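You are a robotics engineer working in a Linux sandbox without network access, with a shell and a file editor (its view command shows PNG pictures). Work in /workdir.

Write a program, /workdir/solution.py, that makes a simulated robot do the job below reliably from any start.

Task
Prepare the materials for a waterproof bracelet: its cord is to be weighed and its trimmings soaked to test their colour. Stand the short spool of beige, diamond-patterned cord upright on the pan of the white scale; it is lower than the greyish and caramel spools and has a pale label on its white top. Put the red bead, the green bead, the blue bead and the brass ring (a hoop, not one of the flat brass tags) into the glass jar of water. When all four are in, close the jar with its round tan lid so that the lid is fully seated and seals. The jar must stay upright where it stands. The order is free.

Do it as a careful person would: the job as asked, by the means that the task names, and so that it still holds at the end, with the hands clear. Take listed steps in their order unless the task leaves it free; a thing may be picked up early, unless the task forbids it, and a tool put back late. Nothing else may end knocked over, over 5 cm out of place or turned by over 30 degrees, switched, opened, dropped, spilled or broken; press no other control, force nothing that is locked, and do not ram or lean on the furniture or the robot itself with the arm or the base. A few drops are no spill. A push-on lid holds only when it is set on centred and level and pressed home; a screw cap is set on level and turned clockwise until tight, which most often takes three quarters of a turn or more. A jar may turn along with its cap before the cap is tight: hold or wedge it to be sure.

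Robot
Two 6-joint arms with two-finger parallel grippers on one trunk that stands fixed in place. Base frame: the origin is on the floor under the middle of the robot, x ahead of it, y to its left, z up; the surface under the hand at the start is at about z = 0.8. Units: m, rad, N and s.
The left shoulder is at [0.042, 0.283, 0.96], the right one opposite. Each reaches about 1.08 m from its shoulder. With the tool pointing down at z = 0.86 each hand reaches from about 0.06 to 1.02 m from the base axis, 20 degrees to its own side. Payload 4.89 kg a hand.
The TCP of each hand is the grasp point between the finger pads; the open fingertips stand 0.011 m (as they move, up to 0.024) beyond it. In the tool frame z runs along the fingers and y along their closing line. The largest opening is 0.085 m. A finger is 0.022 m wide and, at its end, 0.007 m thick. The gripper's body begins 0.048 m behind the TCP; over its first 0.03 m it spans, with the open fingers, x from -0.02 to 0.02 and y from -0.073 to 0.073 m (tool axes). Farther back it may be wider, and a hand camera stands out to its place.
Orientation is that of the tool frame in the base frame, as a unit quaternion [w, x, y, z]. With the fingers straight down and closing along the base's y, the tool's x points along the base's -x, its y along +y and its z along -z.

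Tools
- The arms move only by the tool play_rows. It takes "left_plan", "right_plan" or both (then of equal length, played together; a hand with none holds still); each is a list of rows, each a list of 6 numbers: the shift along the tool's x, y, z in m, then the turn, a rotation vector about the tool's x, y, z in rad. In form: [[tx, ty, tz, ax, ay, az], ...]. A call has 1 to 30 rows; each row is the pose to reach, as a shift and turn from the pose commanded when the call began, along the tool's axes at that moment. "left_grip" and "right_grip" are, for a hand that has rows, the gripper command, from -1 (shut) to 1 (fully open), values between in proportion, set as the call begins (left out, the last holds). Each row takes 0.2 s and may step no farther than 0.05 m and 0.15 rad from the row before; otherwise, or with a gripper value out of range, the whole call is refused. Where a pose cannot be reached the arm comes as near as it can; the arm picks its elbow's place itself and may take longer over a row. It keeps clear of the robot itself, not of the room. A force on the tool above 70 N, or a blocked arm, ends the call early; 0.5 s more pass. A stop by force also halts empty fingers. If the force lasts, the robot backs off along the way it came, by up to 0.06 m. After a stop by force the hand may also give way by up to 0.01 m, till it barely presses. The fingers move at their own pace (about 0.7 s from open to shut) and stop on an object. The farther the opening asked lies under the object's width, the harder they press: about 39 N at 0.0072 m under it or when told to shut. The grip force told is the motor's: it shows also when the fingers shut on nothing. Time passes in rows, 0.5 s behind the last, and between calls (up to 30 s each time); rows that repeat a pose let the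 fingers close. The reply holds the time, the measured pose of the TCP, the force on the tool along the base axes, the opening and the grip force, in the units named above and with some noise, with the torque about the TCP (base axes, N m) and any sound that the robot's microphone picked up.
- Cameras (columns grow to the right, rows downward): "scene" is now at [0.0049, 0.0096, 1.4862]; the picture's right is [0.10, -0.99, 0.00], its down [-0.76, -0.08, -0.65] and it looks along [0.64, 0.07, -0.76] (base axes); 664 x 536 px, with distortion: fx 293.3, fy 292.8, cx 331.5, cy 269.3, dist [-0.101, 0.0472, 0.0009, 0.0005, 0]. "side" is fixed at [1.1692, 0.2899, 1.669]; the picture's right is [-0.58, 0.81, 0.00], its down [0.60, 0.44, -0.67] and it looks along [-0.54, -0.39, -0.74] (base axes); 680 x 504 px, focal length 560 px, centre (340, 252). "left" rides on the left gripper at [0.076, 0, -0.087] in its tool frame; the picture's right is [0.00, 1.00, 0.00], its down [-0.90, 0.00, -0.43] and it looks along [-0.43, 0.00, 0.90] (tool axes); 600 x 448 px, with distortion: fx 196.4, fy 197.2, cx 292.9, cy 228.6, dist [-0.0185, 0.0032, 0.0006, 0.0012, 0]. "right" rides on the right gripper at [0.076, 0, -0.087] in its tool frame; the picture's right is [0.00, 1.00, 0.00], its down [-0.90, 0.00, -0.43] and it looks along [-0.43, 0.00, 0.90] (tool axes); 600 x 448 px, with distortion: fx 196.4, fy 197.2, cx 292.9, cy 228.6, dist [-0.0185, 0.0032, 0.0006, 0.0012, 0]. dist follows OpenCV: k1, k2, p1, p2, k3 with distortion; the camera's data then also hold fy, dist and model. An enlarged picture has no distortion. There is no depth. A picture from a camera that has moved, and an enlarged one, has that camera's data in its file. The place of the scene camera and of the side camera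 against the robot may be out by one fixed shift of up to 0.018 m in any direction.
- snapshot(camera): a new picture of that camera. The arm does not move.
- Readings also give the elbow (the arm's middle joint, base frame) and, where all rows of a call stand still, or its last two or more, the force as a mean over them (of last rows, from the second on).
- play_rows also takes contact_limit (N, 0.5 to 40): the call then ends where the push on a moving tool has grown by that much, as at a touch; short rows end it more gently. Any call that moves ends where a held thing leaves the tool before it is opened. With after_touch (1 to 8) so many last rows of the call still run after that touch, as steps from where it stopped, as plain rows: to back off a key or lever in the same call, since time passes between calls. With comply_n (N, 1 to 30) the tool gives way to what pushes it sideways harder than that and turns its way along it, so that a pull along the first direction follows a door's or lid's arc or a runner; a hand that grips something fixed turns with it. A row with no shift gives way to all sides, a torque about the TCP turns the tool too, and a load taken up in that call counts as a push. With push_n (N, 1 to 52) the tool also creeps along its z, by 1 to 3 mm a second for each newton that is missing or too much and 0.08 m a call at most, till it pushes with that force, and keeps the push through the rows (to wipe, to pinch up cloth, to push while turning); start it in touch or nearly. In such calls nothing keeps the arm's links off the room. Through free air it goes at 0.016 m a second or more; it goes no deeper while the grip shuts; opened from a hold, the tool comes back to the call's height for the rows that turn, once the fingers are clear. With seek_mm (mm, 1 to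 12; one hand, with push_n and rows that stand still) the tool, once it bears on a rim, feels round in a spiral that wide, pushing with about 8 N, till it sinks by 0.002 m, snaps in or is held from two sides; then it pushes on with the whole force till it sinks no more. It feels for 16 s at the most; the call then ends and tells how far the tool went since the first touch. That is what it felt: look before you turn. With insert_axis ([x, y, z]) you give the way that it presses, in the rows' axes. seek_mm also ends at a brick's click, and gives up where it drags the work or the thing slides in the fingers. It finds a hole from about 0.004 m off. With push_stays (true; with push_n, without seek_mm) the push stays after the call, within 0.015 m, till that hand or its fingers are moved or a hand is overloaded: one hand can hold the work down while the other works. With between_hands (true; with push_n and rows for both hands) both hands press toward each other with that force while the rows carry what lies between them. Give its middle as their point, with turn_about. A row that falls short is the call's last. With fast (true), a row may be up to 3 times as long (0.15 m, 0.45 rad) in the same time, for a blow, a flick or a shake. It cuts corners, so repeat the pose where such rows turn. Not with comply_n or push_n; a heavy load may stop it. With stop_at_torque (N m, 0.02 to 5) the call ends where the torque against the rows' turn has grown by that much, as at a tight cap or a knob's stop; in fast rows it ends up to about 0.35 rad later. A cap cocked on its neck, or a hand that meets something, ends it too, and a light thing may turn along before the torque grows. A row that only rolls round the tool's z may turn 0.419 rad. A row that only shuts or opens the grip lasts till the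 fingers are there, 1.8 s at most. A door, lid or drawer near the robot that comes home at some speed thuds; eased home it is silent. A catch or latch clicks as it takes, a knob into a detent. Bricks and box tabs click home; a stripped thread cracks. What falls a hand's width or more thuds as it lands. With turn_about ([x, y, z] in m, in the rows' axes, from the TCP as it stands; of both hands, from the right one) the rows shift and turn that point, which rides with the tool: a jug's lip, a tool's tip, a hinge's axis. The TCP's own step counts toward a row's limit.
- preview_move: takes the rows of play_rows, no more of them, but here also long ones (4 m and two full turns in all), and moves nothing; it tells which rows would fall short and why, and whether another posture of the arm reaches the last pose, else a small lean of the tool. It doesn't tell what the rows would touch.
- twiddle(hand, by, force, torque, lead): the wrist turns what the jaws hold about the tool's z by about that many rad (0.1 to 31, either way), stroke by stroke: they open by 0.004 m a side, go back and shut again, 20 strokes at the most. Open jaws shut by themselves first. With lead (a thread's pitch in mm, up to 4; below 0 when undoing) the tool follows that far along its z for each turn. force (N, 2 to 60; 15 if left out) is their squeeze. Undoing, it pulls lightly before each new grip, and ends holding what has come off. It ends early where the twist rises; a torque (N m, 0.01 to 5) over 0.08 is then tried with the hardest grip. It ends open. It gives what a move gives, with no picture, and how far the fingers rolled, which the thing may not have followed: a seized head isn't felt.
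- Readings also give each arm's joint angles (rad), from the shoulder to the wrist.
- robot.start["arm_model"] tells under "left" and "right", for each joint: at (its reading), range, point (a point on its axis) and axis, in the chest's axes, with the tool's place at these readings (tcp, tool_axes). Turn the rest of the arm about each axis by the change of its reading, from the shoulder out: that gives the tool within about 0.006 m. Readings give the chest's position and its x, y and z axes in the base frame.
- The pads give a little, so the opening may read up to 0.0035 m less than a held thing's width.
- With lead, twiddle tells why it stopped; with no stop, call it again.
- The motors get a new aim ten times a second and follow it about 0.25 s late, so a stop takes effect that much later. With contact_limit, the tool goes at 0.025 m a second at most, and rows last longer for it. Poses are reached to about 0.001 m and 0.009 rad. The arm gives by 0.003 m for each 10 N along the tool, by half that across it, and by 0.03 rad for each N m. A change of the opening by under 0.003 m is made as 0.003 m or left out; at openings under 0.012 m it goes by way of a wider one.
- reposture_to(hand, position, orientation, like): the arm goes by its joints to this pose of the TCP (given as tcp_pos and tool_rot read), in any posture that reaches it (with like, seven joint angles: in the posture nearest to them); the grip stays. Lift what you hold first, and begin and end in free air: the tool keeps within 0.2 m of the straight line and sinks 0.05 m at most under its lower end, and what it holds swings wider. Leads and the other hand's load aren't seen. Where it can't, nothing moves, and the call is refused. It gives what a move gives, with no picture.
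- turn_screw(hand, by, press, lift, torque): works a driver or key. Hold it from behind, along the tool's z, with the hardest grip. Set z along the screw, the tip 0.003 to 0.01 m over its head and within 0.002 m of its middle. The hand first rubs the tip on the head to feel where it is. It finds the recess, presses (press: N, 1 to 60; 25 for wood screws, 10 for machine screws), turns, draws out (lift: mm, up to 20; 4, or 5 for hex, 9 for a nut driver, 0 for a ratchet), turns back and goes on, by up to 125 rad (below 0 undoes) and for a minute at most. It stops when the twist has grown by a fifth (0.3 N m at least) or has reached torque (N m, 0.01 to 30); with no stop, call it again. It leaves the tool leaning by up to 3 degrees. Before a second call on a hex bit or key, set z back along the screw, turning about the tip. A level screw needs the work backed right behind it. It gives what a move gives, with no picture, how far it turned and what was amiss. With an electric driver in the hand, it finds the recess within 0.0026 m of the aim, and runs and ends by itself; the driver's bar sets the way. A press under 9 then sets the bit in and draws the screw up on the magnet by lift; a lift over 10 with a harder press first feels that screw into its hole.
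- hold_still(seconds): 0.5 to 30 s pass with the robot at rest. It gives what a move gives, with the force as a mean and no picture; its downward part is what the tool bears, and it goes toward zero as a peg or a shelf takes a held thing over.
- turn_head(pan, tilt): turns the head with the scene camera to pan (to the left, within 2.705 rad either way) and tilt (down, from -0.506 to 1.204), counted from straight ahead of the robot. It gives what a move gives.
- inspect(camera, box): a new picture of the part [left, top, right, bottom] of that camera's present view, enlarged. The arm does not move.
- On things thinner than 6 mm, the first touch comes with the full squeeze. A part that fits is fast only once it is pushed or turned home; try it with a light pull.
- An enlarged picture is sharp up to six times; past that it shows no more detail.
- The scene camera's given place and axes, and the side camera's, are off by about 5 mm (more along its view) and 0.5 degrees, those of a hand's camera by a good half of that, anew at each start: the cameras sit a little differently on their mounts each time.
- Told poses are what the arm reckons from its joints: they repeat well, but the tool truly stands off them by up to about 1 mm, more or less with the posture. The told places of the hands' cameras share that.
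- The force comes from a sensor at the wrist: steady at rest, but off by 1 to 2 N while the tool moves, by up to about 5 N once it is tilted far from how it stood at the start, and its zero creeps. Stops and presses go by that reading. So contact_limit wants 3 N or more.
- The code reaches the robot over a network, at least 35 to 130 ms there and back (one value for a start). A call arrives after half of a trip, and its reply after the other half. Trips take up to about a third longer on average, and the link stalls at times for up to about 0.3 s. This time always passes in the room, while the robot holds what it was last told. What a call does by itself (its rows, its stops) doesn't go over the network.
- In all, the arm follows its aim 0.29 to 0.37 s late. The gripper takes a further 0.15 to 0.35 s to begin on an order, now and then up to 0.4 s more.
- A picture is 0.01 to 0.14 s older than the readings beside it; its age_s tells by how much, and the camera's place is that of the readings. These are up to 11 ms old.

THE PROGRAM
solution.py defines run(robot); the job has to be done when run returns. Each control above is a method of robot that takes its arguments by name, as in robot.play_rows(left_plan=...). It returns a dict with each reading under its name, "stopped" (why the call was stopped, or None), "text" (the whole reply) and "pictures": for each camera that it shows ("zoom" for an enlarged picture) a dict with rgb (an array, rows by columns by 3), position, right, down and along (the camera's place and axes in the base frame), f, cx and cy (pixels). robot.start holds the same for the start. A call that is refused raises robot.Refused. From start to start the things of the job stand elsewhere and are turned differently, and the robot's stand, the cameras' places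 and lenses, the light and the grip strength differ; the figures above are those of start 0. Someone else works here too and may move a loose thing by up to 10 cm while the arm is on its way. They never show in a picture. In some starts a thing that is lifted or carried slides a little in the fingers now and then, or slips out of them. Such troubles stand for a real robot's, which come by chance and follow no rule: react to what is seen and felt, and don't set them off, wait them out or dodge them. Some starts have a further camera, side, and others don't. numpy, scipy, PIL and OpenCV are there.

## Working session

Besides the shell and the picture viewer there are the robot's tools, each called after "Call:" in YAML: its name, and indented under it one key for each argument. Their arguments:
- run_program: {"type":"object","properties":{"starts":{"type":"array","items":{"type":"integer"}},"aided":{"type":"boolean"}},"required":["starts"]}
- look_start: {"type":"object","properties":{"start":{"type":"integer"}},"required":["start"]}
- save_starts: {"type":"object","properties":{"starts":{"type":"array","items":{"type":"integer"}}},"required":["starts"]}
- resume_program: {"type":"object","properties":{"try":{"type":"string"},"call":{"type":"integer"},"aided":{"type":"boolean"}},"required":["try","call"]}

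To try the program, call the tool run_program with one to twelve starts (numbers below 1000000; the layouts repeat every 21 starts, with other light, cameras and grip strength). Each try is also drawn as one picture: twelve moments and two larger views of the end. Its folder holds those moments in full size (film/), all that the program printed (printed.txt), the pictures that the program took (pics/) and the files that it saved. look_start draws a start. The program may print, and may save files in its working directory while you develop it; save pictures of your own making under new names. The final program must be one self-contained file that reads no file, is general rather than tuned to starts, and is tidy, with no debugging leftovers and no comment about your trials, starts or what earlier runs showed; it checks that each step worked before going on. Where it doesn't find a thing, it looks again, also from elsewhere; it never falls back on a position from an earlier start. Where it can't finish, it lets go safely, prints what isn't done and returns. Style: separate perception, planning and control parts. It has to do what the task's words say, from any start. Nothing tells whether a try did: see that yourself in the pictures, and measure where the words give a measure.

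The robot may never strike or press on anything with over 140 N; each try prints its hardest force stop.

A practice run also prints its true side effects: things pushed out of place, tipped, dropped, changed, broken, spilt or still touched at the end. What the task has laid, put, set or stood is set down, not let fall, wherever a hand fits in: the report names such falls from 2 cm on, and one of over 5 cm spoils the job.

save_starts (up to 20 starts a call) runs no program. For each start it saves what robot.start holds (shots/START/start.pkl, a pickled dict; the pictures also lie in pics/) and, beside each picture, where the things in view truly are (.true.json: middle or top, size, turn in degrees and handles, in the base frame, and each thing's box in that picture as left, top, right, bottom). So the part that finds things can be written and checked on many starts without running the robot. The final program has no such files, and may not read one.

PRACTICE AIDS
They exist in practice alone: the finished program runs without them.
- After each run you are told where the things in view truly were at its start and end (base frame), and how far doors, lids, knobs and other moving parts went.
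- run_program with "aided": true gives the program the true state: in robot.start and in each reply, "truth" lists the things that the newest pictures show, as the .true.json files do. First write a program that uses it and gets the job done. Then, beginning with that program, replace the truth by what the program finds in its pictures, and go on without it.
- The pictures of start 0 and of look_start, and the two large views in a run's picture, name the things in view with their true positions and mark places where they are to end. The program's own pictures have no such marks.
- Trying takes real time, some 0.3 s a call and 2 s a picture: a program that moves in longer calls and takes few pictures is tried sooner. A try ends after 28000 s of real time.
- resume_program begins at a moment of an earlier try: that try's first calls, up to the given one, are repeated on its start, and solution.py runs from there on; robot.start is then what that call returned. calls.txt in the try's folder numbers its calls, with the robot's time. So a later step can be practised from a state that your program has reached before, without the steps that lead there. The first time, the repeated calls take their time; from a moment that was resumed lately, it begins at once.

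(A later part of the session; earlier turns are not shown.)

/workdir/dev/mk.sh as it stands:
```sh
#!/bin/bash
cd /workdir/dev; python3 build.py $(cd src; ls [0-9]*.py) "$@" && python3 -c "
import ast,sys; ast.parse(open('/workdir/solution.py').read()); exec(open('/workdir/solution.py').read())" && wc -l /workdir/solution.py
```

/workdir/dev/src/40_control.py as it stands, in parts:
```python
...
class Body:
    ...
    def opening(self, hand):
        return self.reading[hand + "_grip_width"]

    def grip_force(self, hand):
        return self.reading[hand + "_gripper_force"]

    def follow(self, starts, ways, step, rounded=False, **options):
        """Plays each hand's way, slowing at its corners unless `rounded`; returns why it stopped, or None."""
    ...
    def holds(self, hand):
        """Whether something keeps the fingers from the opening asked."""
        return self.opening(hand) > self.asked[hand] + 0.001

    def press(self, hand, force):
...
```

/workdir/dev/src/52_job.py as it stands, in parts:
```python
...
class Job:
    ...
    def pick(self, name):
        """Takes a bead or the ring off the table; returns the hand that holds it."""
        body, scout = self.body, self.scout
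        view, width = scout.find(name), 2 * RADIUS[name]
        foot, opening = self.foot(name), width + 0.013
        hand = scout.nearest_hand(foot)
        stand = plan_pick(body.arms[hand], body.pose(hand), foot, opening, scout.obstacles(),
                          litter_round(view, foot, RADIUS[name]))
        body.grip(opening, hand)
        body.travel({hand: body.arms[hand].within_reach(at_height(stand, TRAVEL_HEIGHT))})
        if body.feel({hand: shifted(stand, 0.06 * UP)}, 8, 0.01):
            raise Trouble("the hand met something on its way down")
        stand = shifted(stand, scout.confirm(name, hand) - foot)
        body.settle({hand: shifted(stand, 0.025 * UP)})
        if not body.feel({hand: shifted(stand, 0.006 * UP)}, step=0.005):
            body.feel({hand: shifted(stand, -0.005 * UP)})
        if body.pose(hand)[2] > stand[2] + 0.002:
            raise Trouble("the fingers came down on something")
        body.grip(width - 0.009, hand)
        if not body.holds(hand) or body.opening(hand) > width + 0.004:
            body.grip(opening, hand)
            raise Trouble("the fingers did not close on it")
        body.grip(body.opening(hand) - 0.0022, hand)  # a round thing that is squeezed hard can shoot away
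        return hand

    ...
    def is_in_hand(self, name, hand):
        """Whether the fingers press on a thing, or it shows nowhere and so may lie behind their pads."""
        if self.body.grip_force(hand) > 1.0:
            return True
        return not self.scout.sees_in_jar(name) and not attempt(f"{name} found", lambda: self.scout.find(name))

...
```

```bash
cd /workdir; cut -c1-250 runs/037_start224/log.txt | head -80
```

```text
      #1 t=304.0 play  l20:[0.4509,0.2099,0.8439,-0.0,-0.002,-0.002] F[-0.8,-0.2,0.8] w0.0196 g17.4 
      #2 t=306.8 play contact_limit=3.00 l9:[0.451,0.2099,0.824,-0.0,-0.002,-0.002] F[-0.8,0.1,1.8] w0.0196 g16.4 stopped in row 9 (left hand): the force on the tool changed by as much as was asked; the commanded pose now lies on the row's line, as f
      #3 t=308.7 play left_grip=-0.39 l5:[0.451,0.2099,0.824,-0.0,-0.002,-0.002] F[-0.6,0.1,0.8] w0.0256 g0.0 
      #4 t=313.7 play  l21:[0.4782,0.5793,1.1705,-0.002,0.006,-0.0] F[0.2,-0.4,0.2] w0.0256 g0.0 
      #5 t=318.0 play  r18:[0.6475,-0.0909,0.9902,-0.004,-0.0,-0.004] F[0.1,-0.2,0.5] w0.0356 g0.0 
      #6 picture right
   spot(jar, right, [0.571, -0.091, 0.8], 0.1200) -> (View, ([0.5693, -0.0934, 0.8], 0.0000))
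      #7 picture right
   spot(jar, right, [0.5693, -0.0934, 0.8], 0.0300) -> (View, ([0.5688, -0.0938, 0.8], 0.0000))
   sees_in_jar(green bead) -> False
>> soak(green bead)
      #8 t=322.5 play  r18:[0.4814,-0.5816,1.1677,0.006,-0.002,0.006] F[0.4,-0.3,-0.1] w0.0356 g0.1 
      #9 t=326.2 play  l15:[0.5275,0.2097,0.9901,-0.0,-0.002,-0.002] F[0.6,0.1,1.0] w0.0256 g0.0 
      #10 picture left
   spot(green bead, left, [0.4508, 0.2098, 0.8], 0.1200) -> (View, ([0.4549, 0.2086, 0.8], 0.0000))
      #11 picture left
   spot(green bead, left, [0.4549, 0.2086, 0.8], 0.0300) -> (View, ([0.4545, 0.2085, 0.8], 0.0000))
   plan_pick([0.5275, 0.2097, 0.9901, -0.0, -0.002, -0.002], [0.4545, 0.2085, 0.8], 0.0330) -> [0.4545, 0.2085, 0.8234, 0.0, 0.0, 0.0]
      #12 t=328.5 play left_grip=-0.22 l5:[0.5275,0.2099,0.9901,-0.0,-0.002,-0.002] F[0.7,0.0,1.2] w0.0328 g0.2 
      #13 t=330.4 play  l6:[0.455,0.2088,0.9901,-0.0,-0.002,-0.002] F[0.1,-0.4,0.3] w0.0328 g0.1 
      #14 t=335.5 play contact_limit=8.00 l13:[0.4548,0.2087,0.8833,-0.0,-0.002,-0.002] F[0.1,-0.3,0.2] w0.0328 g0.1 
      #15 picture left
   spot(green bead, left, [0.4545, 0.2085, 0.8], 0.0300) -> (View, ([0.4538, 0.2096, 0.8], 0.0000))
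      #16 t=337.2 play  l5:[0.4543,0.2089,0.8488,-0.0,-0.002,-0.002] F[-0.3,0.2,1.2] w0.0328 g0.1 
      #17 t=338.1 play  l1:[0.4534,0.2101,0.848,-0.0,0.0,0.006] F[-0.1,0.0,1.3] w0.0328 g0.1 
      #18 t=340.0 play contact_limit=3.00 l6:[0.4533,0.2099,0.8297,-0.0,0.0,0.006] F[-0.1,0.4,0.8] w0.0328 g0.1 
      #19 t=341.7 play contact_limit=3.00 l6:[0.4534,0.21,0.8232,-0.0,0.0,0.006] F[-0.3,0.0,1.0] w0.0328 g0.1 stopped in row 6 (left hand): the force on the tool changed by as much as was asked; the commanded pose now lies on the row's line, as far a
      #20 t=343.9 play left_grip=-0.74 l5:[0.4535,0.2096,0.824,-0.0,0.0,0.006] F[-1.4,-1.6,3.7] w0.0108 g0.9 
      #21 t=346.0 play left_grip=-0.22 l5:[0.4533,0.2098,0.8231,-0.0,0.0,0.006] F[0.0,-0.5,1.2] w0.0328 g0.0 
!! soak: the fingers did not close on it
      #22 t=351.2 play  l21:[0.4782,0.5809,1.17,0.0,0.006,-0.002] F[-0.8,-0.5,0.3] w0.0328 g0.0 
      #23 t=355.5 play  r18:[0.6457,-0.0943,0.989,-0.002,-0.002,0.0] F[0.5,-0.4,0.2] w0.0356 g0.1 
      #24 picture right
   spot(jar, right, [0.5688, -0.0938, 0.8], 0.1200) -> (View, ([0.5695, -0.0929, 0.8], 0.0000))
      #25 picture right
   spot(jar, right, [0.5695, -0.0929, 0.8], 0.0300) -> (View, ([0.5693, -0.0922, 0.8], 0.0000))
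   sees_in_jar(green bead) -> False
>> soak(green bead)
      #26 t=360.0 play  r18:[0.4797,-0.58,1.1708,-0.002,0.002,-0.002] F[0.2,0.0,0.1] w0.0356 g0.1 
      #27 t=363.6 play  l15:[0.5305,0.2084,0.9892,0.0,-0.004,-0.002] F[-0.1,0.3,1.0] w0.0328 g0.1 
      #28 picture left
   spot(green bead, left, [0.4545, 0.2085, 0.8], 0.1200) -> (View, ([0.5101, 0.1753, 0.8], 0.0000))
      #29 t=365.6 play  l6:[0.5865,0.1752,0.9902,0.0,0.002,-0.002] F[-0.2,0.2,0.1] w0.0328 g0.0 
      #30 picture left
   spot(green bead, left, [0.5101, 0.1753, 0.8], 0.0300) -> (View, ([0.51, 0.175, 0.8], 0.0000))
   plan_pick([0.5865, 0.1752, 0.9902, 0.0, 0.002, -0.002], [0.51, 0.175, 0.8], 0.0330) -> [0.51, 0.175, 0.8234, 0.8727, 0.0, 0.0]
      #31 t=367.4 play left_grip=-0.22 l5:[0.5866,0.1753,0.9902,0.0,0.002,-0.002] F[-0.3,0.0,0.4] w0.0328 g0.0 
      #32 t=370.3 play  l11:[0.5102,0.1756,0.9897,0.8736,0.0,0.0] F[0.5,-0.1,0.4] w0.0328 g0.0 
      #33 t=375.4 play contact_limit=8.00 l13:[0.5101,0.1754,0.8838,0.8736,-0.0008,0.0018] F[-0.2,-0.5,1.3] w0.0328 g0.1 
      #34 picture left
   spot(green bead, left, [0.51, 0.175, 0.8], 0.0300) -> (View, ([0.509, 0.177, 0.8], 0.0000))
      #35 t=377.2 play  l5:[0.5089,0.1775,0.8479,0.8736,-0.0008,0.0018] F[-0.4,-0.3,0.8] w0.0328 g0.0 
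      #36 t=378.0 play  l1:[0.5089,0.1775,0.848,0.8736,0.0,0.0] F[-0.6,-0.2,0.8] w0.0328 g0.1 
      #37 t=379.9 play contact_limit=3.00 l6:[0.5089,0.1776,0.8298,0.8736,-0.0008,0.0018] F[-0.1,-0.2,0.4] w0.0328 g0.1 
      #38 t=381.6 play contact_limit=3.00 l6:[0.509,0.1773,0.823,0.8736,0.0,0.0] F[0.2,-0.6,1.7] w0.0328 g0.1 stopped in row 6 (left hand): the force on the tool changed by as much as was asked; the commanded pose now lies on the row's line, as far a
      #39 t=383.9 play left_grip=-0.74 l5:[0.5089,0.1774,0.8239,0.8736,0.0,0.0] F[-0.7,-0.4,3.5] w0.0196 g21.0 
      #40 t=385.6 play left_grip=-0.59 l5:[0.5089,0.1774,0.8239,0.8736,0.0,0.0] F[-0.7,-0.2,3.7] w0.0196 g17.6 
   plan_release([0.5089, 0.1774, 0.8239, 0.8736, 0.0, 0.0], [0.5693, -0.0922, 0.8], 0.0260) -> [0.5693, -0.0922, 0.903, 0.8727, 0.0, 0.0]
   plan_low_leg([0.5089, 0.1774, 0.8239, 0.8736, 0.0, 0.0], [0.5693, -0.0922, 0.8], 0.0260) -> ([0.5089, 0.1774, 0.8639, 0.8736, 0.0, 0.0], [0.5443, 0.0194, 0.8639, 0.8736, 0.0, 0.0])
      #41 t=387.3 play  l5:[0.5089,0.1774,0.864,0.8736,0.0,0.0] F[0.6,-0.5,-0.1] w0.0196 g16.8 
      #42 t=394.5 play contact_limit=5.00 l13:[0.5438,0.0192,0.8635,0.8736,-0.0008,0.0018] F[-0.2,-0.4,0.7] w0.0196 g17.4 
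      #43 t=397.8 play  l13:[0.5685,-0.0929,0.9689,0.8736,0.0,0.0] F[-0.1,-0.8,0.7] w0.0196 g16.1 
      #44 picture left
   confirm_jar(left) -> None
      #45 t=399.1 play  l3:[0.5696,-0.0919,0.9485,0.8736,-0.0008,0.0018] F[0.0,-0.4,0.7] w0.0196 g17.0 
      #46 t=400.0 play  l1:[0.5696,-0.0919,0.9487,0.8736,0.0,0.0] F[0.1,-0.6,0.8] w0.0196 g16.5 
      #47 t=403.1 play contact_limit=4.00 l12:[0.5694,-0.0918,0.9031,0.8736,-0.0008,0.0018] F[-0.4,0.0,0.2] w0.0196 g16.7 
      #48 t=405.0 play left_grip=-0.39 l5:[0.5694,-0.0918,0.9031,0.8736,-0.0008,0.0018] F[-0.5,0.1,0.3] w0.0256 g0.1 
      #49 t=406.5 play  l4:[0.5696,-0.0922,0.9694,0.8736,0.0008,-0.0018] F[0.8,0.5,-0.1] w0.0256 g0.0 
   soak(green bead) -> None
      #50 t=411.4 play  l21:[0.4835,0.5678,1.1653,0.016,0.004,0.0] F[-0.9,-0.9,0.5] w0.0256 g0.0 
      #51 t=412.5 play  l2:[0.4816,0.5805,1.1687,-0.004,0.002,0.002] F[0.1,-0.2,0.2] w0.0256 g0.0 
      #52 t=416.7 play  r18:[0.6452,-0.0916,0.9903,-0.002,-0.0,-0.002] F[0.3,-0.2,-0.1] w0.0356 g0.1 
      #53 picture right
   spot(jar, right, [0.5693, -0.0922, 0.8], 0.1200) -> (View, ([0.5696, -0.0933, 0.8], 0.0000))
      #54 picture right
   spot(jar, right, [0.5696, -0.0933, 0.8], 0.0300) -> (View, ([0.5699, -0.0939, 0.8], 0.0000))
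   sees_in_jar(green bead) -> True
```

```bash
cd /workdir; for d in runs/0{21,24,25,26,27,29,30,31,32,33}_*; do n=$(grep -vc "^All done" $d/printed.txt); if [ "$n" -gt 0 ]; then echo "== $d: $(cut -c1-90 $d/printed.txt | sed 's/; the commanded.*//; s/stopped in row [0-9]* //' | uniq -c | sed 's/^ *//' | tr '\n' '|')"; fi; done; cat dev/ev_slip.py | head -30
```

```text
== runs/021_start105: 1 brass ring in the jar: (right hand): the held thing left the tool; the c|1 green bead in the jar: the fingers did not close on it|1 All done.|
== runs/021_start109: 1 blue bead in the jar: the fingers did not close on it|1 All done.|
== runs/021_start112: 1 brass ring in the jar: the fingers did not close on it|1 All done.|
== runs/021_start113: 1 spool on the scale: (left hand): the held thing left the tool; the comma|1 All done.|
== runs/024_start115: 1 brass ring in the jar: the hand stopped short in the jar's mouth|1 All done.|
== runs/024_start117: 2 spool on the scale: the beige spool is no longer where it was|1 All done.|
== runs/024_start119: 5 jar closed: (left hand): the arm was blocked (arm near the other arm); t|1 Not done: jar closed|
== runs/024_start120: 1 red bead in the jar: (left hand): the held thing left the tool; the comm|1 All done.|
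== runs/024_start121: 1 green bead in the jar: the fingers did not close on it|1 green bead in the jar: (left hand): the held thing left the tool; the com|1 All done.|
== runs/024_start123: 1 spool on the scale: (right hand): the held thing left the tool; the comm|1 spool on the scale: the beige spool is no longer where it was|1 spool on the scale: (right hand): the held thing left the tool; the comma|1 All done.|
== runs/024_start124: 1 spool on the scale: the beige spool is no longer where it was|1 All done.|
== runs/025_start117: 5 spool on the scale: no arm can bring the spool to the pan|1 brass ring in the jar: (left hand): the held thing left the tool; the co|1 brass ring in the jar: (left hand): the held thing left the tool; the com|1 brass ring in the jar: (right hand): the held thing left the tool; the c|1 spool on the scale: (left hand): the held thing left the tool; the comman|2 spool on the scale: the pinch does not sit on the spool|1 All done.|
== runs/025_start119: 1 jar closed: the lid is not between the hands|1 jar closed: the lid slipped out of the hands|1 All done.|
== runs/026_start126: 3 brass ring in the jar: injected|3 red bead in the jar: injected|2 green bead in the jar: injected|6 green bead in the jar: the green bead is nowhere to be seen|3 blue bead in the jar: injected|1 Not done: green bead in the jar, jar closed|
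== runs/026_start128: 3 brass ring in the jar: injected|3 red bead in the jar: injected|5 red bead in the jar: the red bead is nowhere to be seen|3 green bead in the jar: injected|5 green bead in the jar: the green bead is nowhere to be seen|3 blue bead in the jar: injected|1 Not done: red bead in the jar, green bead in the jar, jar closed|
== runs/026_start131: 1 spool on the scale: (left hand): the held thing left the tool; the comman|3 brass ring in the jar: injected|1 red bead in the jar: injected|7 red bead in the jar: the fingers did not close on it|3 green bead in the jar: injected|1 blue bead in the jar: the fingers did not close on it|3 blue bead in the jar: injected|1 blue bead in the jar: there is no room for the fingers|1 Not done: red bead in the jar, jar closed|
== runs/026_start134: 3 brass ring in the jar: injected|1 brass ring in the jar: (left hand): the held thing left the tool; the co|3 red bead in the jar: injected|3 red bead in the jar: the red bead is no longer where it was|1 red bead in the jar: (right hand): the force on the tool passed its limit|1 red bead in the jar: the red bead is no longer where it was|3 green bead in the jar: injected|3 blue bead in the jar: injected|1 Not done: red bead in the jar, jar closed|
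== runs/026_start138: 3 brass ring in the jar: injected|3 red bead in the jar: injected|1 red bead in the jar: the thing slipped out of the fingers|4 red bead in the jar: (right hand): the force on the tool passed its limi|3 green bead in the jar: injected|3 blue bead in the jar: injected|1 Not done: red bead in the jar, jar closed|
== runs/026_start140: 3 brass ring in the jar: injected|3 red bead in the jar: injected|1 green bead in the jar: injected|7 green bead in the jar: there is no room for the fingers|3 blue bead in the jar: injected|1 Not done: green bead in the jar, jar closed|
== runs/027_start127: 3 s: injected|5 s: no arm can bring the spool to the pan|1 False|
== runs/027_start129: 4 s: injected|1 True|
== runs/027_start132: 2 s: injected|6 s: no arm can bring the spool to the pan|1 False|
== runs/027_start136: 3 s: injected|5 s: no arm can bring the spool to the pan|1 False|
== runs/027_start138: 1 s: injected|7 s: no arm can bring the spool to the pan|1 False|
== runs/029_start147: 1 blue bead in the jar: the fingers did not close on it|1 All done.|
== runs/029_start149: 1 red bead in the jar: the red bead is no longer where it was|1 All done.|
== runs/029_start150: 1 green bead in the jar: the green bead is no longer where it was|1 All done.|
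== runs/029_start152: 1 brass ring in the jar: (left hand): the held thing left the tool; the com|1 All done.|
== runs/029_start155: 1 brass ring in the jar: (left hand): the held thing left the tool; the co|7 brass ring in the jar: the brass ring is nowhere to be seen|1 Not done: brass ring in the jar, jar closed|
== runs/029_start159: 1 brass ring in the jar: (left hand): the held thing left the tool; the co|1 blue bead in the jar: the fingers did not close on it|1 All done.|
== runs/029_start161: 1 green bead in the jar: the fingers did not close on it|1 All done.|
== runs/030_start154: 1 green bead in the jar: (left hand): the held thing left the tool; the co|1 All done.|
== runs/030_start160: 1 red bead in the jar: the red bead is no longer where it was|1 All done.|
== runs/030_start165: 1 blue bead in the jar: (right hand): the held thing left the tool; the com|1 All done.|
== runs/030_start167: 1 blue bead in the jar: the fingers did not close on it|1 All done.|
== runs/031_start2: 8 jar closed: there is no clear way to slide the lid|1 Not done: jar closed|
== runs/031_start35: 1 brass ring in the jar: (right hand): the held thing left the tool; the c|1 blue bead in the jar: (left hand): the held thing left the tool; the comm|7 blue bead in the jar: the blue bead is nowhere to be seen|1 Not done: blue bead in the jar, jar closed|
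== runs/032_start10: 2 brass ring in the jar: (right hand): the held thing left the tool; the co|1 blue bead in the jar: the blue bead is no longer where it was|1 All done.|
== runs/032_start14: 1 blue bead in the jar: the fingers did not close on it|1 All done.|
== runs/033_start220: 1 spool on the scale: (left hand): the held thing left the tool; the comma|1 spool on the scale: (right hand): the held thing left the tool; the comma|1 brass ring in the jar: (right hand): the held thing left the tool; the co|1 jar closed: the lid slipped out of the hands|1 All done.|
== runs/033_start222: 1 spool on the scale: (left hand): the held thing left the tool; the comma|1 All done.|
== runs/033_start224: 1 green bead in the jar: (left hand): the held thing left the tool; the co|7 green bead in the jar: the green bead is nowhere to be seen|1 blue bead in the jar: the fingers did not close on it|1 blue bead in the jar: (left hand): the held thing left the tool; the comm|1 Not done: green bead in the jar, jar closed|
import glob,re,json,sys,numpy as np
for d in sorted(sum((glob.glob(f'/workdir/runs/{p}_*') for p in sys.argv[1:]),[])):
    L=open(d+'/log.txt').read().split('\n'); name=None
    for i,l in enumerate(L):
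        m=re.match(r'>> (soak\((.*)\)|weigh_spool|close_jar)',l)
        if m: name=m[2] or {'w':'beige spool','c':'lid'}[m[1][0]]
        if 'left the tool' in l and l.lstrip().startswith('#') and name!='lid':
            p=np.array(json.loads(re.search(r' [lr]\d+:(\[[^\]]*\])',l)[1]))
            land=None
            for k in L[i:]:
                s=re.search(r'spot\('+name+r'.*-> \(View, \((\[.*?\])',k)
                if s: land=np.array(json.loads(s[1])); break
                if 'sees_in_jar' in k and 'True' in k: land='jar'; break
            print(d[-12:],name,'tcp',p[:3].round(3),re.search(r'row \d+',l)[0],'landed',land if land is None or isinstance(land,str) else (land.round(3),round(float(np.linalg.norm(land[:2]-p[:2])),3)))
```

```bash
cd /workdir; cat > solution.py <<'E'
def run(robot):
    def grip(o):
        r = robot.play_rows(left_plan=[[0.0]*6]*5, left_grip=2*o/0.085-1)
        return r['left_grip_width'], r['left_gripper_force']
    print(robot.start['left_grip_width'], robot.start['left_gripper_force'])
    for d in (2.2, 1.5, 1.0, 0.7, 0.5, 0.3, 0.1, -0.1, -0.3):
        w, g = grip(0.011)
        a = grip(w - d/1000)
        r = robot.hold_still(seconds=1.0)
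        print(d, (w, g), a, r['left_grip_width'], r['left_gripper_force'])
E
grep -n "MAX_OPENING" dev/src/00_head.py dev/src/3*.py | head -3; sed -n 148,156p runs/035_start224/calls.txt
```

```text
dev/src/00_head.py:38:MAX_OPENING = 0.085
148 283.2 s inspect
149 284.9 s play_rows
150 286.8 s play_rows
151 288.5 s play_rows
152 290.6 s play_rows
153 292.3 s play_rows
154 294.0 s play_rows
155 302.8 s play_rows
156 306.2 s play_rows
```

Call:
resume_program:
  try: "035_start224"
  call: 152
  aided: true

```text
start 224: the program ran to its end; ended at 337 s after 27 calls; force stops 0; side effects: green bead is still touched; picture: runs/038_start224/film.png
truly, at the start (base frame, m): beige diamond cord spool middle [0.867, 0.055, 0.843], turned 14.0 degrees; scale pan top [0.828, -0.325, 0.844], turned -90.0 degrees; red bead middle [0.38, 0.066, 0.808], turned 134.0 degrees; glass storage jar middle [0.571, -0.091, 0.857], turned 104.0 degrees; green bead middle [0.45, 0.21, 0.808], turned -127.0 degrees; blue bead middle [0.512, 0.221, 0.808], turned 67.0 degrees; brass lead ring middle [0.676, -0.179, 0.802], turned 39.0 degrees; lid middle [0.55, -0.23, 0.813], turned -90.0 degrees; scale's ON key middle [0.713, -0.335, 0.838], slid to -0.0 (shut 0.0, open 0.004); scale's ZERO key middle [0.713, -0.363, 0.838], slid to -0.0 (shut 0.0, open 0.004); scale's gram and metre key middle [0.713, -0.391, 0.838], slid to -0.0 (shut 0.0, open 0.004); cord scale middle [0.795, -0.325, 0.815], turned -90.0 degrees; scale pan middle [0.828, -0.325, 0.841], slid to -0.0 (shut -0.002, open 0.008); pink camouflage cord spool middle [0.728, 0.168, 0.859], turned -63.0 degrees
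truly, at the end (base frame, m): beige diamond cord spool middle [0.828, -0.325, 0.887], turned 15.0 degrees; scale pan top [0.828, -0.325, 0.844], turned -90.0 degrees; red bead middle [0.572, -0.096, 0.858], turned 143.0 degrees; glass storage jar middle [0.571, -0.091, 0.857], turned 104.0 degrees; green bead middle [0.451, 0.209, 0.808], turned -127.0 degrees; blue bead middle [0.512, 0.221, 0.808], turned 67.0 degrees; brass lead ring middle [0.57, -0.092, 0.807], turned 32.0 degrees; pink camouflage cord spool middle [0.728, 0.168, 0.859], turned -63.0 degrees; white cord spool middle [0.747, 0.316, 0.856], turned -90.0 degrees; pink camouflage cord end middle [0.784, 0.172, 0.804]; sealer's switch middle [0.732, -0.604, 0.858], slid to 0.0 (shut 0.0, open 0.016); sealer's wire guard middle [0.797, -0.575, 0.882], turned to -0.0 degrees (shut 0.0, open 105.0); scale's gram and metre key middle [0.713, -0.391, 0.838], slid to -0.0 (shut 0.0, open 0.004)
truly, parts that move: scale's ON key slides from 0 (shut) to 4 (open) mm: -0 at the start, -0 to -0 on the way, -0 at the end; scale's ZERO key slides from 0 (shut) to 4 (open) mm: -0 at the start, -0 to -0 on the way, -0 at the end; scale's gram and metre key slides from 0 (shut) to 4 (open) mm: -0 at the start, -0 to -0 on the way, -0 at the end; scale pan slides from -2 (shut) to 8 (open) mm: -0 at the start, -0 to 0.4 on the way, 0.4 at the end; sealer's switch slides from 0 (shut) to 16 (open) mm: 0 at the start, 0 to 0 on the way, 0 at the end; sealer's wire guard turns from 0 (shut) to 105 (open) degrees: -0 at the start, -0 to -0 on the way, -0 at the end; jig's thumb screw turns from 0 (shut) to 90 (open) degrees: 0 at the start, 0 to 0 on the way, 0 at the end; jig's sliding post slides from 0 (shut) to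 80 (open) mm: 0 at the start, 0 to 0 on the way, 0 at the end
0.0196 21.8
2.2 (0.0196, 21.8) (0.0196, 16.8) 0.0196 17.1
1.5 (0.0196, 28.0) (0.0196, 17.5) 0.0196 17.2
1.0 (0.0196, 28.0) (0.0196, 2.4) 0.0196 2.8
0.7 (0.0196, 28.5) (0.0196, 2.6) 0.0196 2.7
0.5 (0.0196, 27.0) (0.0196, 2.2) 0.0196 1.9
0.3 (0.0196, 22.1) (0.0196, 2.6) 0.0196 2.6
0.1 (0.0196, 26.8) (0.0196, 2.4) 0.0196 2.6
-0.1 (0.0196, 27.3) (0.0196, 0.8) 0.0196 0.5
-0.3 (0.0196, 26.1) (0.0196, 0.4) 0.0196 0.3
```

```bash
cd /workdir; python3 - <<'E'
p='/workdir/dev/src/52_job.py'
s=open(p).read()
s=s.replace("body.grip(body.opening(hand) - 0.0022, hand)  # a round thing that is squeezed hard can shoot away","body.grip(body.opening(hand) - 0.0008, hand)  # a light hold: a round thing that is squeezed can shoot away")
s=s.replace('''        """Whether the fingers press on a thing, or it shows nowhere and so may lie behind their pads."""
        if self.body.grip_force(hand) > 1.0:
''','''        """Whether the fingers hold a thing, or it shows nowhere and so may lie behind their pads."""
        if self.body.holds(hand):
''')
open(p,'w').write(s)
p='/workdir/dev/src/40_control.py'
s=open(p).read()
s=s.replace('''
    def grip_force(self, hand):
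        return self.reading[hand + "_gripper_force"]
''','')
s=s.replace('''        """Whether something keeps the fingers from the opening asked."""
        return self.opening(hand) > self.asked[hand] + 0.001
''','''        """Whether the fingers press on something that keeps them from the opening asked."""
        return self.opening(hand) > self.asked[hand] and self.reading[hand + "_gripper_force"] > 1.2
''')
open(p,'w').write(s)
E
grep -n "holds(" dev/src/*.py; dev/mk.sh /workdir/dev/trace.py
```

```text
dev/src/40_control.py:125:    def holds(self, hand):
dev/src/52_job.py:53:        if stopped or not self.body.holds(hand):
dev/src/52_job.py:88:            if body.holds(hand):
dev/src/52_job.py:121:        if not body.holds(hand) or body.opening(hand) > width + 0.004:
dev/src/52_job.py:146:        if self.body.holds(hand):
1528 /workdir/solution.py
```

Call:
run_program:
  starts: [231,232,233,234,235,236]

```text
start 231: the program ran to its end; ended at 652 s after 329 calls; force stops 0; side effects: none; picture: runs/039_start231/film.png
truly, at the start (base frame, m): beige diamond cord spool middle [0.932, 0.063, 0.843], turned 60.0 degrees; scale pan top [0.878, -0.325, 0.844], turned -90.0 degrees; red bead middle [0.643, 0.202, 0.808], turned 12.0 degrees; glass storage jar middle [0.802, -0.097, 0.857], turned -65.0 degrees; green bead middle [0.591, 0.26, 0.808], turned -47.0 degrees; blue bead middle [0.586, -0.125, 0.808], turned -160.0 degrees; brass lead ring middle [0.499, -0.134, 0.802], turned 22.0 degrees; pink camouflage cord spool middle [0.778, 0.168, 0.859], turned -63.0 degrees; white cord spool middle [0.797, 0.316, 0.856], turned -90.0 degrees; lid middle [0.6, -0.23, 0.813], turned -90.0 degrees
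truly, at the end (base frame, m): beige diamond cord spool middle [0.882, -0.325, 0.887], turned 41.0 degrees; scale pan top [0.878, -0.325, 0.844], turned -90.0 degrees; red bead middle [0.77, -0.1, 0.815], turned 109.0 degrees; glass storage jar middle [0.802, -0.097, 0.857], turned -64.0 degrees; green bead middle [0.805, -0.095, 0.815], turned 33.0 degrees; blue bead middle [0.824, -0.09, 0.815], turned -82.0 degrees; brass lead ring middle [0.803, -0.097, 0.807], turned 26.0 degrees; sealer's switch middle [0.782, -0.604, 0.858], slid to 0.0 (shut 0.0, open 0.016)
truly, parts that move: sealer's switch slides from 0 (shut) to 16 (open) mm: 0 at the start, 0 to 0 on the way, 0 at the end; scale's ON key slides from 0 (shut) to 4 (open) mm: -0 at the start, -0 to -0 on the way, -0 at the end; scale's ZERO key slides from 0 (shut) to 4 (open) mm: -0 at the start, -0 to -0 on the way, -0 at the end; scale's gram and metre key slides from 0 (shut) to 4 (open) mm: -0 at the start, -0 to -0 on the way, -0 at the end; scale pan slides from -2 (shut) to 8 (open) mm: -0 at the start, -0 to 0.4 on the way, 0.4 at the end; sealer's wire guard turns from 0 (shut) to 105 (open) degrees: -0 at the start, -0 to -0 on the way, -0 at the end; jig's thumb screw turns from 0 (shut) to 90 (open) degrees: 0 at the start, 0 to 0 on the way, 0 at the end; jig's sliding post slides from 0 (shut) to 80 (open) mm: 0 at the start, 0 to 0 on the way, 0 at the end
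green bead found: the green bead is nowhere to be seen
green bead in the jar: the thing slipped out of the fingers
All done.

start 232: the program ran to its end; ended at 528 s after 263 calls; force stops 0; side effects: none; picture: runs/039_start232/film.png
truly, at the start (base frame, m): beige diamond cord spool middle [0.871, 0.109, 0.843], turned -81.0 degrees; scale pan top [0.828, -0.325, 0.844], turned -90.0 degrees; red bead middle [0.451, 0.333, 0.808], turned -95.0 degrees; glass storage jar middle [0.834, -0.045, 0.857], turned -12.0 degrees; green bead middle [0.671, 0.417, 0.808], turned 148.0 degrees; blue bead middle [0.648, -0.098, 0.808], turned 30.0 degrees; brass lead ring middle [0.518, -0.025, 0.802], turned -149.0 degrees; pink camouflage cord spool middle [0.728, 0.168, 0.859], turned -63.0 degrees; white cord spool middle [0.747, 0.316, 0.856], turned -90.0 degrees; lid middle [0.55, -0.23, 0.813], turned -90.0 degrees; pink camouflage cord end middle [0.784, 0.172, 0.804]; scale's ON key middle [0.713, -0.335, 0.838], slid to -0.0 (shut 0.0, open 0.004); scale's ZERO key middle [0.713, -0.363, 0.838], slid to -0.0 (shut 0.0, open 0.004)
truly, at the end (base frame, m): beige diamond cord spool middle [0.832, -0.328, 0.887], turned -82.0 degrees; scale pan top [0.828, -0.325, 0.844], turned -90.0 degrees; red bead middle [0.821, -0.018, 0.813], turned 69.0 degrees; glass storage jar middle [0.834, -0.045, 0.857], turned -12.0 degrees; green bead middle [0.802, -0.061, 0.813], turned -37.0 degrees; blue bead middle [0.839, -0.063, 0.815], turned -109.0 degrees; brass lead ring middle [0.836, -0.045, 0.807], turned -148.0 degrees; sealer's switch middle [0.732, -0.604, 0.858], slid to 0.0 (shut 0.0, open 0.016); sealer's wire guard middle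 [0.797, -0.575, 0.882], turned to -0.0 degrees (shut 0.0, open 105.0); scale's gram and metre key middle [0.713, -0.391, 0.838], slid to -0.0 (shut 0.0, open 0.004)
truly, parts that move: scale's ON key slides from 0 (shut) to 4 (open) mm: -0 at the start, -0 to -0 on the way, -0 at the end; scale's ZERO key slides from 0 (shut) to 4 (open) mm: -0 at the start, -0 to -0 on the way, -0 at the end; sealer's switch slides from 0 (shut) to 16 (open) mm: 0 at the start, 0 to 0 on the way, 0 at the end; sealer's wire guard turns from 0 (shut) to 105 (open) degrees: -0 at the start, -0 to -0 on the way, -0 at the end; scale's gram and metre key slides from 0 (shut) to 4 (open) mm: -0 at the start, -0 to -0 on the way, -0 at the end; scale pan slides from -2 (shut) to 8 (open) mm: -0 at the start, -0 to 0.5 on the way, 0.4 at the end; jig's thumb screw turns from 0 (shut) to 90 (open) degrees: 0 at the start, 0 to 0 on the way, 0 at the end; jig's sliding post slides from 0 (shut) to 80 (open) mm: 0 at the start, 0 to 0 on the way, 0 at the end
All done.

start 233: the program ran to its end; ended at 559 s after 278 calls; force stops 0; side effects: none; picture: runs/039_start233/film.png
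truly, at the start (base frame, m): beige diamond cord spool middle [0.922, 0.085, 0.843], turned -82.0 degrees; scale pan top [0.879, -0.325, 0.844], turned -90.0 degrees; red bead middle [0.518, 0.247, 0.808], turned 68.0 degrees; glass storage jar middle [0.566, -0.106, 0.857], turned -95.0 degrees; green bead middle [0.547, 0.069, 0.808], turned 98.0 degrees; blue bead middle [0.543, 0.166, 0.808], turned -20.0 degrees; brass lead ring middle [0.676, 0.072, 0.802], turned -65.0 degrees; lid middle [0.6, -0.23, 0.813], turned -90.0 degrees; scale's ON key middle [0.763, -0.335, 0.838], slid to -0.0 (shut 0.0, open 0.004); scale's ZERO key middle [0.763, -0.363, 0.838], slid to -0.0 (shut 0.0, open 0.004); scale's gram and metre key middle [0.763, -0.391, 0.838], slid to -0.0 (shut 0.0, open 0.004); pink camouflage cord spool middle [0.778, 0.168, 0.859], turned -63.0 degrees
truly, at the end (base frame, m): beige diamond cord spool middle [0.878, -0.324, 0.887], turned -82.0 degrees; scale pan top [0.878, -0.325, 0.844], turned -90.0 degrees; red bead middle [0.53, -0.105, 0.813], turned 2.0 degrees; glass storage jar middle [0.566, -0.106, 0.857], turned -96.0 degrees; green bead middle [0.602, -0.109, 0.815], turned -36.0 degrees; blue bead middle [0.566, -0.108, 0.815], turned -120.0 degrees; brass lead ring middle [0.566, -0.105, 0.807], turned -67.0 degrees; sealer's switch middle [0.782, -0.604, 0.858], slid to 0.0 (shut 0.0, open 0.016)
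truly, parts that move: scale's ON key slides from 0 (shut) to 4 (open) mm: -0 at the start, -0 to -0 on the way, -0 at the end; scale's ZERO key slides from 0 (shut) to 4 (open) mm: -0 at the start, -0 to -0 on the way, -0 at the end; scale's gram and metre key slides from 0 (shut) to 4 (open) mm: -0 at the start, -0 to -0 on the way, -0 at the end; sealer's switch slides from 0 (shut) to 16 (open) mm: 0 at the start, 0 to 0 on the way, 0 at the end; scale pan slides from -2 (shut) to 8 (open) mm: -0 at the start, -0 to 0.6 on the way, 0.4 at the end; sealer's wire guard turns from 0 (shut) to 105 (open) degrees: -0 at the start, -0 to -0 on the way, -0 at the end; jig's thumb screw turns from 0 (shut) to 90 (open) degrees: 0 at the start, 0 to 0 on the way, 0 at the end; jig's sliding post slides from 0 (shut) to 80 (open) mm: 0 at the start, 0 to 0 on the way, 0 at the end
All done.

start 234: the program ran to its end; ended at 1481 s after 771 calls; force stops 0; side effects: none; picture: runs/039_start234/film.png
truly, at the start (base frame, m): beige diamond cord spool middle [0.871, 0.059, 0.843], turned -81.0 degrees; scale pan top [0.828, -0.375, 0.844], turned -90.0 degrees; red bead middle [0.636, 0.158, 0.808], turned -76.0 degrees; glass storage jar middle [0.73, -0.135, 0.857], turned 110.0 degrees; green bead middle [0.476, 0.319, 0.808], turned -138.0 degrees; blue bead middle [0.391, 0.084, 0.808], turned 99.0 degrees; brass lead ring middle [0.405, -0.162, 0.802], turned -102.0 degrees; lid middle [0.55, -0.28, 0.813], turned -90.0 degrees; scale's ON key middle [0.713, -0.385, 0.838], slid to -0.0 (shut 0.0, open 0.004); scale's ZERO key middle [0.713, -0.413, 0.838], slid to -0.0 (shut 0.0, open 0.004); pink camouflage cord spool middle [0.728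, 0.118, 0.859], turned -63.0 degrees; scale's gram and metre key middle [0.713, -0.441, 0.838], slid to -0.0 (shut 0.0, open 0.004); white cord spool middle [0.747, 0.266, 0.856], turned -90.0 degrees; scale pan middle [0.828, -0.375, 0.841], slid to -0.0 (shut -0.002, open 0.008); cord scale middle [0.795, -0.375, 0.815], turned -90.0 degrees; pink camouflage cord end middle [0.784, 0.122, 0.804]
truly, at the end (base frame, m): beige diamond cord spool middle [0.829, -0.375, 0.887], turned -81.0 degrees; scale pan top [0.828, -0.375, 0.844], turned -90.0 degrees; red bead middle [0.755, -0.159, 0.815], turned -167.0 degrees; glass storage jar middle [0.73, -0.135, 0.857], turned 110.0 degrees; green bead middle [0.715, -0.102, 0.813], turned -146.0 degrees; blue bead middle [0.73, -0.132, 0.815], turned 107.0 degrees; brass lead ring middle [0.73, -0.135, 0.807], turned -91.0 degrees; sealer's switch middle [0.732, -0.654, 0.858], slid to 0.0 (shut 0.0, open 0.016); scale's gram and metre key middle [0.713, -0.441, 0.838], slid to -0.0 (shut 0.0, open 0.004); sealer's wire guard middle [0.797, -0.625, 0.882], turned to -0.0 degrees (shut 0.0, open 105.0); scale's ZERO key middle [0.713, -0.413, 0.838], slid to -0.0 (shut 0.0, open 0.004); scale's ON key middle [0.713, -0.385, 0.838], slid to -0.0 (shut 0.0, open 0.004)
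truly, parts that move: scale's ON key slides from 0 (shut) to 4 (open) mm: -0 at the start, -0 to -0 on the way, -0 at the end; scale's ZERO key slides from 0 (shut) to 4 (open) mm: -0 at the start, -0 to -0 on the way, -0 at the end; scale's gram and metre key slides from 0 (shut) to 4 (open) mm: -0 at the start, -0 to -0 on the way, -0 at the end; scale pan slides from -2 (shut) to 8 (open) mm: -0 at the start, -0 to 0.5 on the way, 0.4 at the end; sealer's switch slides from 0 (shut) to 16 (open) mm: 0 at the start, 0 to 0 on the way, 0 at the end; sealer's wire guard turns from 0 (shut) to 105 (open) degrees: -0 at the start, -0 to -0 on the way, -0 at the end; jig's thumb screw turns from 0 (shut) to 90 (open) degrees: 0 at the start, 0 to 0 on the way, 0 at the end; jig's sliding post slides from 0 (shut) to 80 (open) mm: 0 at the start, 0 to 0 on the way, 0 at the end
brass ring found: the brass ring is nowhere to be seen
brass ring in the jar: the thing slipped out of the fingers
brass ring found: the brass ring is nowhere to be seen
brass ring in the jar: the thing slipped out of the fingers
brass ring found: the brass ring is nowhere to be seen
brass ring in the jar: the thing slipped out of the fingers
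brass ring found: the brass ring is nowhere to be seen
brass ring in the jar: the thing slipped out of the fingers
brass ring found: the brass ring is nowhere to be seen
brass ring in the jar: the thing slipped out of the fingers
red bead found: the red bead is nowhere to be seen
red bead in the jar: the thing slipped out of the fingers
green bead in the jar: stopped in row 5 (left hand): the held thing left the tool; the commanded pose is now the measured one
green bead found: the green bead is nowhere to be seen
green bead in the jar: the thing slipped out of the fingers
All done.

start 235: the program ran to its end; ended at 828 s after 401 calls; force stops 0; side effects: none; picture: runs/039_start235/film.png
truly, at the start (base frame, m): beige diamond cord spool middle [0.96, -0.009, 0.843], turned -93.0 degrees; scale pan top [0.928, -0.375, 0.844], turned -90.0 degrees; red bead middle [0.519, 0.062, 0.808], turned 132.0 degrees; glass storage jar middle [0.819, -0.161, 0.857], turned 47.0 degrees; green bead middle [0.607, 0.38, 0.808], turned -151.0 degrees; blue bead middle [0.588, 0.138, 0.808], turned 49.0 degrees; brass lead ring middle [0.612, -0.012, 0.802], turned 67.0 degrees; lid middle [0.65, -0.28, 0.813], turned -90.0 degrees
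truly, at the end (base frame, m): beige diamond cord spool middle [0.931, -0.373, 0.887], turned -92.0 degrees; scale pan top [0.928, -0.375, 0.844], turned -90.0 degrees; red bead middle [0.818, -0.16, 0.815], turned -132.0 degrees; glass storage jar middle [0.819, -0.161, 0.857], turned 47.0 degrees; green bead middle [0.827, -0.193, 0.813], turned 103.0 degrees; blue bead middle [0.793, -0.184, 0.813], turned 67.0 degrees; brass lead ring middle [0.817, -0.162, 0.807], turned 66.0 degrees
truly, parts that move: scale's ON key slides from 0 (shut) to 4 (open) mm: -0 at the start, -0 to -0 on the way, -0 at the end; scale's ZERO key slides from 0 (shut) to 4 (open) mm: -0 at the start, -0 to -0 on the way, -0 at the end; scale's gram and metre key slides from 0 (shut) to 4 (open) mm: -0 at the start, -0 to -0 on the way, -0 at the end; scale pan slides from -2 (shut) to 8 (open) mm: -0 at the start, -0 to 0.6 on the way, 0.4 at the end; sealer's wire guard turns from 0 (shut) to 105 (open) degrees: -0 at the start, -0 to -0 on the way, -0 at the end; sealer's switch slides from 0 (shut) to 16 (open) mm: 0 at the start, 0 to 0 on the way, 0 at the end; jig's thumb screw turns from 0 (shut) to 90 (open) degrees: 0 at the start, 0 to 0 on the way, 0 at the end; jig's sliding post slides from 0 (shut) to 80 (open) mm: 0 at the start, 0 to 0 on the way, 0 at the end
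green bead found: the green bead is nowhere to be seen
green bead in the jar: the thing slipped out of the fingers
blue bead found: the blue bead is nowhere to be seen
blue bead in the jar: the thing slipped out of the fingers
All done.

start 236: the program ran to its end; ended at 785 s after 397 calls; force stops 0; side effects: none; picture: runs/039_start236/film.png
truly, at the start (base frame, m): beige diamond cord spool middle [0.876, 0.111, 0.843], turned 0.0 degrees; scale pan top [0.828, -0.275, 0.844], turned -90.0 degrees; red bead middle [0.555, 0.296, 0.808], turned 11.0 degrees; glass storage jar middle [0.604, -0.032, 0.857], turned 155.0 degrees; green bead middle [0.614, 0.295, 0.808], turned -49.0 degrees; blue bead middle [0.403, -0.12, 0.808], turned -18.0 degrees; brass lead ring middle [0.396, 0.056, 0.802], turned 120.0 degrees; lid middle [0.55, -0.18, 0.813], turned -90.0 degrees; scale's ON key middle [0.713, -0.285, 0.838], slid to -0.0 (shut 0.0, open 0.004); scale's ZERO key middle [0.713, -0.313, 0.838], slid to -0.0 (shut 0.0, open 0.004); scale's gram and metre key middle [0.713, -0.341, 0.838], slid to -0.0 (shut 0.0, open 0.004); pink camouflage cord spool middle [0.728, 0.218, 0.859], turned -63.0 degrees; cord scale middle [0.795, -0.275, 0.815], turned -90.0 degrees; scale pan middle [0.828, -0.275, 0.841], slid to -0.0 (shut -0.002, open 0.008); white cord spool middle [0.747, 0.366, 0.856], turned -90.0 degrees
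truly, at the end (base frame, m): beige diamond cord spool middle [0.831, -0.273, 0.887], turned -9.0 degrees; scale pan top [0.828, -0.275, 0.844], turned -90.0 degrees; red bead middle [0.596, -0.011, 0.815], turned -9.0 degrees; glass storage jar middle [0.604, -0.033, 0.857], turned 155.0 degrees; green bead middle [0.601, -0.056, 0.813], turned -41.0 degrees; blue bead middle [0.605, -0.031, 0.813], turned -16.0 degrees; brass lead ring middle [0.604, -0.033, 0.807], turned 120.0 degrees; sealer's switch middle [0.732, -0.554, 0.858], slid to 0.0 (shut 0.0, open 0.016); press lever middle [0.83, -0.805, 1.07], turned to -0.0 degrees (shut 0.0, open 72.0); sealer's wire guard middle [0.797, -0.525, 0.882], turned to -0.0 degrees (shut 0.0, open 105.0); press ram middle [0.795, -0.77, 0.93], slid to 0.0 (shut -0.001, open 0.024)
truly, parts that move: scale's ON key slides from 0 (shut) to 4 (open) mm: -0 at the start, -0 to -0 on the way, -0 at the end; scale's ZERO key slides from 0 (shut) to 4 (open) mm: -0 at the start, -0 to -0 on the way, -0 at the end; scale's gram and metre key slides from 0 (shut) to 4 (open) mm: -0 at the start, -0 to -0 on the way, -0 at the end; scale pan slides from -2 (shut) to 8 (open) mm: -0 at the start, -0 to 0.4 on the way, 0.4 at the end; sealer's switch slides from 0 (shut) to 16 (open) mm: 0 at the start, 0 to 0 on the way, 0 at the end; press lever turns from 0 (shut) to 72 (open) degrees: -0 at the start, -0 to -0 on the way, -0 at the end; sealer's wire guard turns from 0 (shut) to 105 (open) degrees: -0 at the start, -0 to -0 on the way, -0 at the end; press ram slides from -1 (shut) to 24 (open) mm: 0 at the start, 0 to 0 on the way, 0 at the end
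green bead found: the green bead is nowhere to be seen
green bead in the jar: the thing slipped out of the fingers
blue bead found: the blue bead is nowhere to be seen
blue bead in the jar: the thing slipped out of the fingers
All done.
```

```bash
cd /workdir; for s in 231 234 235 236; do echo == $s; awk '/left_grip=-0\.[3-6]|right_grip=-0\.[3-6]|slipped out|left the tool/ || p>0 {print; if ($0 ~ /_grip=-0\.[3-6]/) p=0; else p--}' runs/039_start$s/log.txt >/dev/null; grep -n "slipped out" runs/039_start$s/log.txt | head -3 | cut -d: -f1 | while read n; do sed -n "$((n-9)),$((n))p" runs/039_start$s/log.txt | grep "#" | sed 's/\[[^]]*\]//; s/stopped in.*//' | cut -c1-120; echo; done; done
```

```text
== 231
      #201 picture right
      #202 t=402.1 play  r21: F[0.2,-0.1,-0.4] w0.0354 g0.0 
      #203 t=406.6 play  l19: F[0.3,0.6,-0.5] w0.0197 g1.0 
      #204 picture left
      #205 t=409.2 play  l9: F[0.2,-0.2,-0.3] w0.0197 g1.1 
      #206 picture left
      #207 t=413.8 play  l19: F[0.2,0.2,0.0] w0.0197 g0.2 
      #208 t=416.3 play contact_limit=3.00 l9: F[0.5,-0.1,0.7] w0.0197 g1.4 
      #209 t=418.4 play left_grip=-0.39 l5: F[0.0,0.2,-0.2] w0.0255 g0.1 

== 234
      #141 t=267.0 play  l9: F[0.2,-0.9,0.0] w0.0853 g0.0 
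      #142 picture left
      #143 t=269.6 play  l9: F[0.4,-0.6,0.6] w0.0853 g0.0 
      #144 picture left
      #145 t=273.3 play  l15: F[0.4,-0.1,0.4] w0.0853 g0.1 
      #146 t=278.1 play  r21: F[0.3,-0.4,0.2] w0.0296 g1.0 
      #147 t=280.8 play  r10: F[0.0,0.6,0.0] w0.0296 g1.0 
      #148 t=283.2 play contact_limit=3.00 r9: F[0.2,0.2,-0.1] w0.0296 g1.3 
      #149 t=285.0 play right_grip=-0.17 r5: F[0.2,0.5,0.2] w0.0357 g0.1 

      #208 t=391.8 play  l9: F[1.0,-0.5,0.4] w0.0853 g0.1 
      #209 picture left
      #210 t=394.4 play  l9: F[0.2,-0.3,0.7] w0.0853 g0.0 
      #211 picture left
      #212 t=398.2 play  l15: F[0.9,-0.6,0.6] w0.0853 g0.0 
      #213 t=403.0 play  r21: F[0.2,-0.1,-0.4] w0.0296 g1.5 
      #214 t=405.6 play  r10: F[0.3,0.1,0.1] w0.0296 g0.7 
      #215 t=408.3 play contact_limit=3.00 r9: F[0.4,0.1,0.4] w0.0296 g1.1 
      #216 t=410.3 play right_grip=-0.17 r5: F[0.1,-0.1,0.2] w0.0357 g0.0 

      #277 t=520.0 play  l9: F[0.2,-0.1,0.5] w0.0853 g0.0 
      #278 picture left
      #279 t=522.5 play  l9: F[0.5,0.0,1.0] w0.0853 g0.1 
      #280 picture left
      #281 t=526.3 play  l15: F[0.7,0.3,0.9] w0.0853 g0.1 
      #282 t=531.1 play  r21: F[0.2,0.1,-0.6] w0.0296 g0.8 
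      #283 t=533.8 play  r10: F[-0.1,0.1,0.2] w0.0296 g0.6 
      #284 t=536.6 play contact_limit=3.00 r9: F[-0.1,-0.2,0.3] w0.0296 g1.0 
      #285 t=538.4 play right_grip=-0.17 r5: F[0.0,0.1,-0.1] w0.0357 g0.0 

== 235
      #193 t=390.0 play  l21: F[-0.5,-0.1,-0.2] w0.0196 g0.7 
      #194 picture left
      #195 t=392.7 play  l9: F[-0.3,-0.5,-0.1] w0.0196 g0.5 
      #196 picture left
      #197 t=395.3 play  l9: F[0.1,-0.4,-0.3] w0.0196 g0.4 
      #198 picture left
      #199 t=400.2 play  l20: F[-0.2,-0.4,0.0] w0.0196 g0.6 
      #200 t=402.7 play contact_limit=3.00 l9: F[-0.3,-0.2,0.6] w0.0196 g0.8 
      #201 t=405.0 play left_grip=-0.39 l5: F[-0.3,0.0,0.0] w0.0265 g0.1 

      #294 t=613.1 play  l21: F[-0.2,-0.1,-0.3] w0.0196 g1.6 
      #295 picture left
      #296 t=615.8 play  l9: F[-0.3,-0.8,0.3] w0.0196 g1.0 
      #297 picture left
      #298 t=618.4 play  l9: F[-0.3,-0.9,-0.4] w0.0196 g1.1 
      #299 picture left
      #300 t=623.2 play  l20: F[-0.5,-0.2,0.0] w0.0196 g1.2 
      #301 t=626.0 play contact_limit=3.00 l9: F[-0.1,-0.4,0.7] w0.0196 g0.8 
      #302 t=627.9 play left_grip=-0.39 l5: F[0.0,0.0,0.5] w0.0265 g0.2 

== 236
      #205 picture left
      #206 t=414.0 play  l10: F[-0.4,-1.0,0.1] w0.0195 g1.5 
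      #207 picture left
      #208 t=416.9 play  l10: F[-0.5,-0.9,0.0] w0.0195 g1.2 
      #209 picture left
      #210 t=422.0 play  l21: F[-0.7,0.1,-0.2] w0.0195 g1.3 
      #211 t=422.9 play  l1: F[-0.4,-0.6,-0.5] w0.0195 g1.0 
      #212 t=425.5 play contact_limit=3.00 l9: F[0.3,-0.1,-0.3] w0.0195 g1.2 
      #213 t=427.6 play left_grip=-0.39 l5: F[0.3,-0.4,-0.3] w0.0265 g0.1 

      #301 t=605.1 play  l9: F[0.1,0.2,-0.5] w0.0265 g0.2 
      #302 picture left
      #303 t=607.9 play  l10: F[0.3,-1.7,0.6] w0.0265 g0.0 
      #304 picture left
      #305 t=612.2 play  l17: F[0.6,-1.0,-0.7] w0.0265 g0.2 
      #306 t=617.2 play  r21: F[0.0,0.8,-0.2] w0.0195 g1.0 
      #307 t=618.1 play  r1: F[0.3,0.9,0.4] w0.0195 g0.9 
      #308 t=620.6 play contact_limit=3.00 r9: F[0.1,0.9,2.6] w0.0195 g0.6 
      #309 t=622.9 play right_grip=-0.39 r5: F[-0.3,0.0,2.3] w0.0265 g0.0 
```

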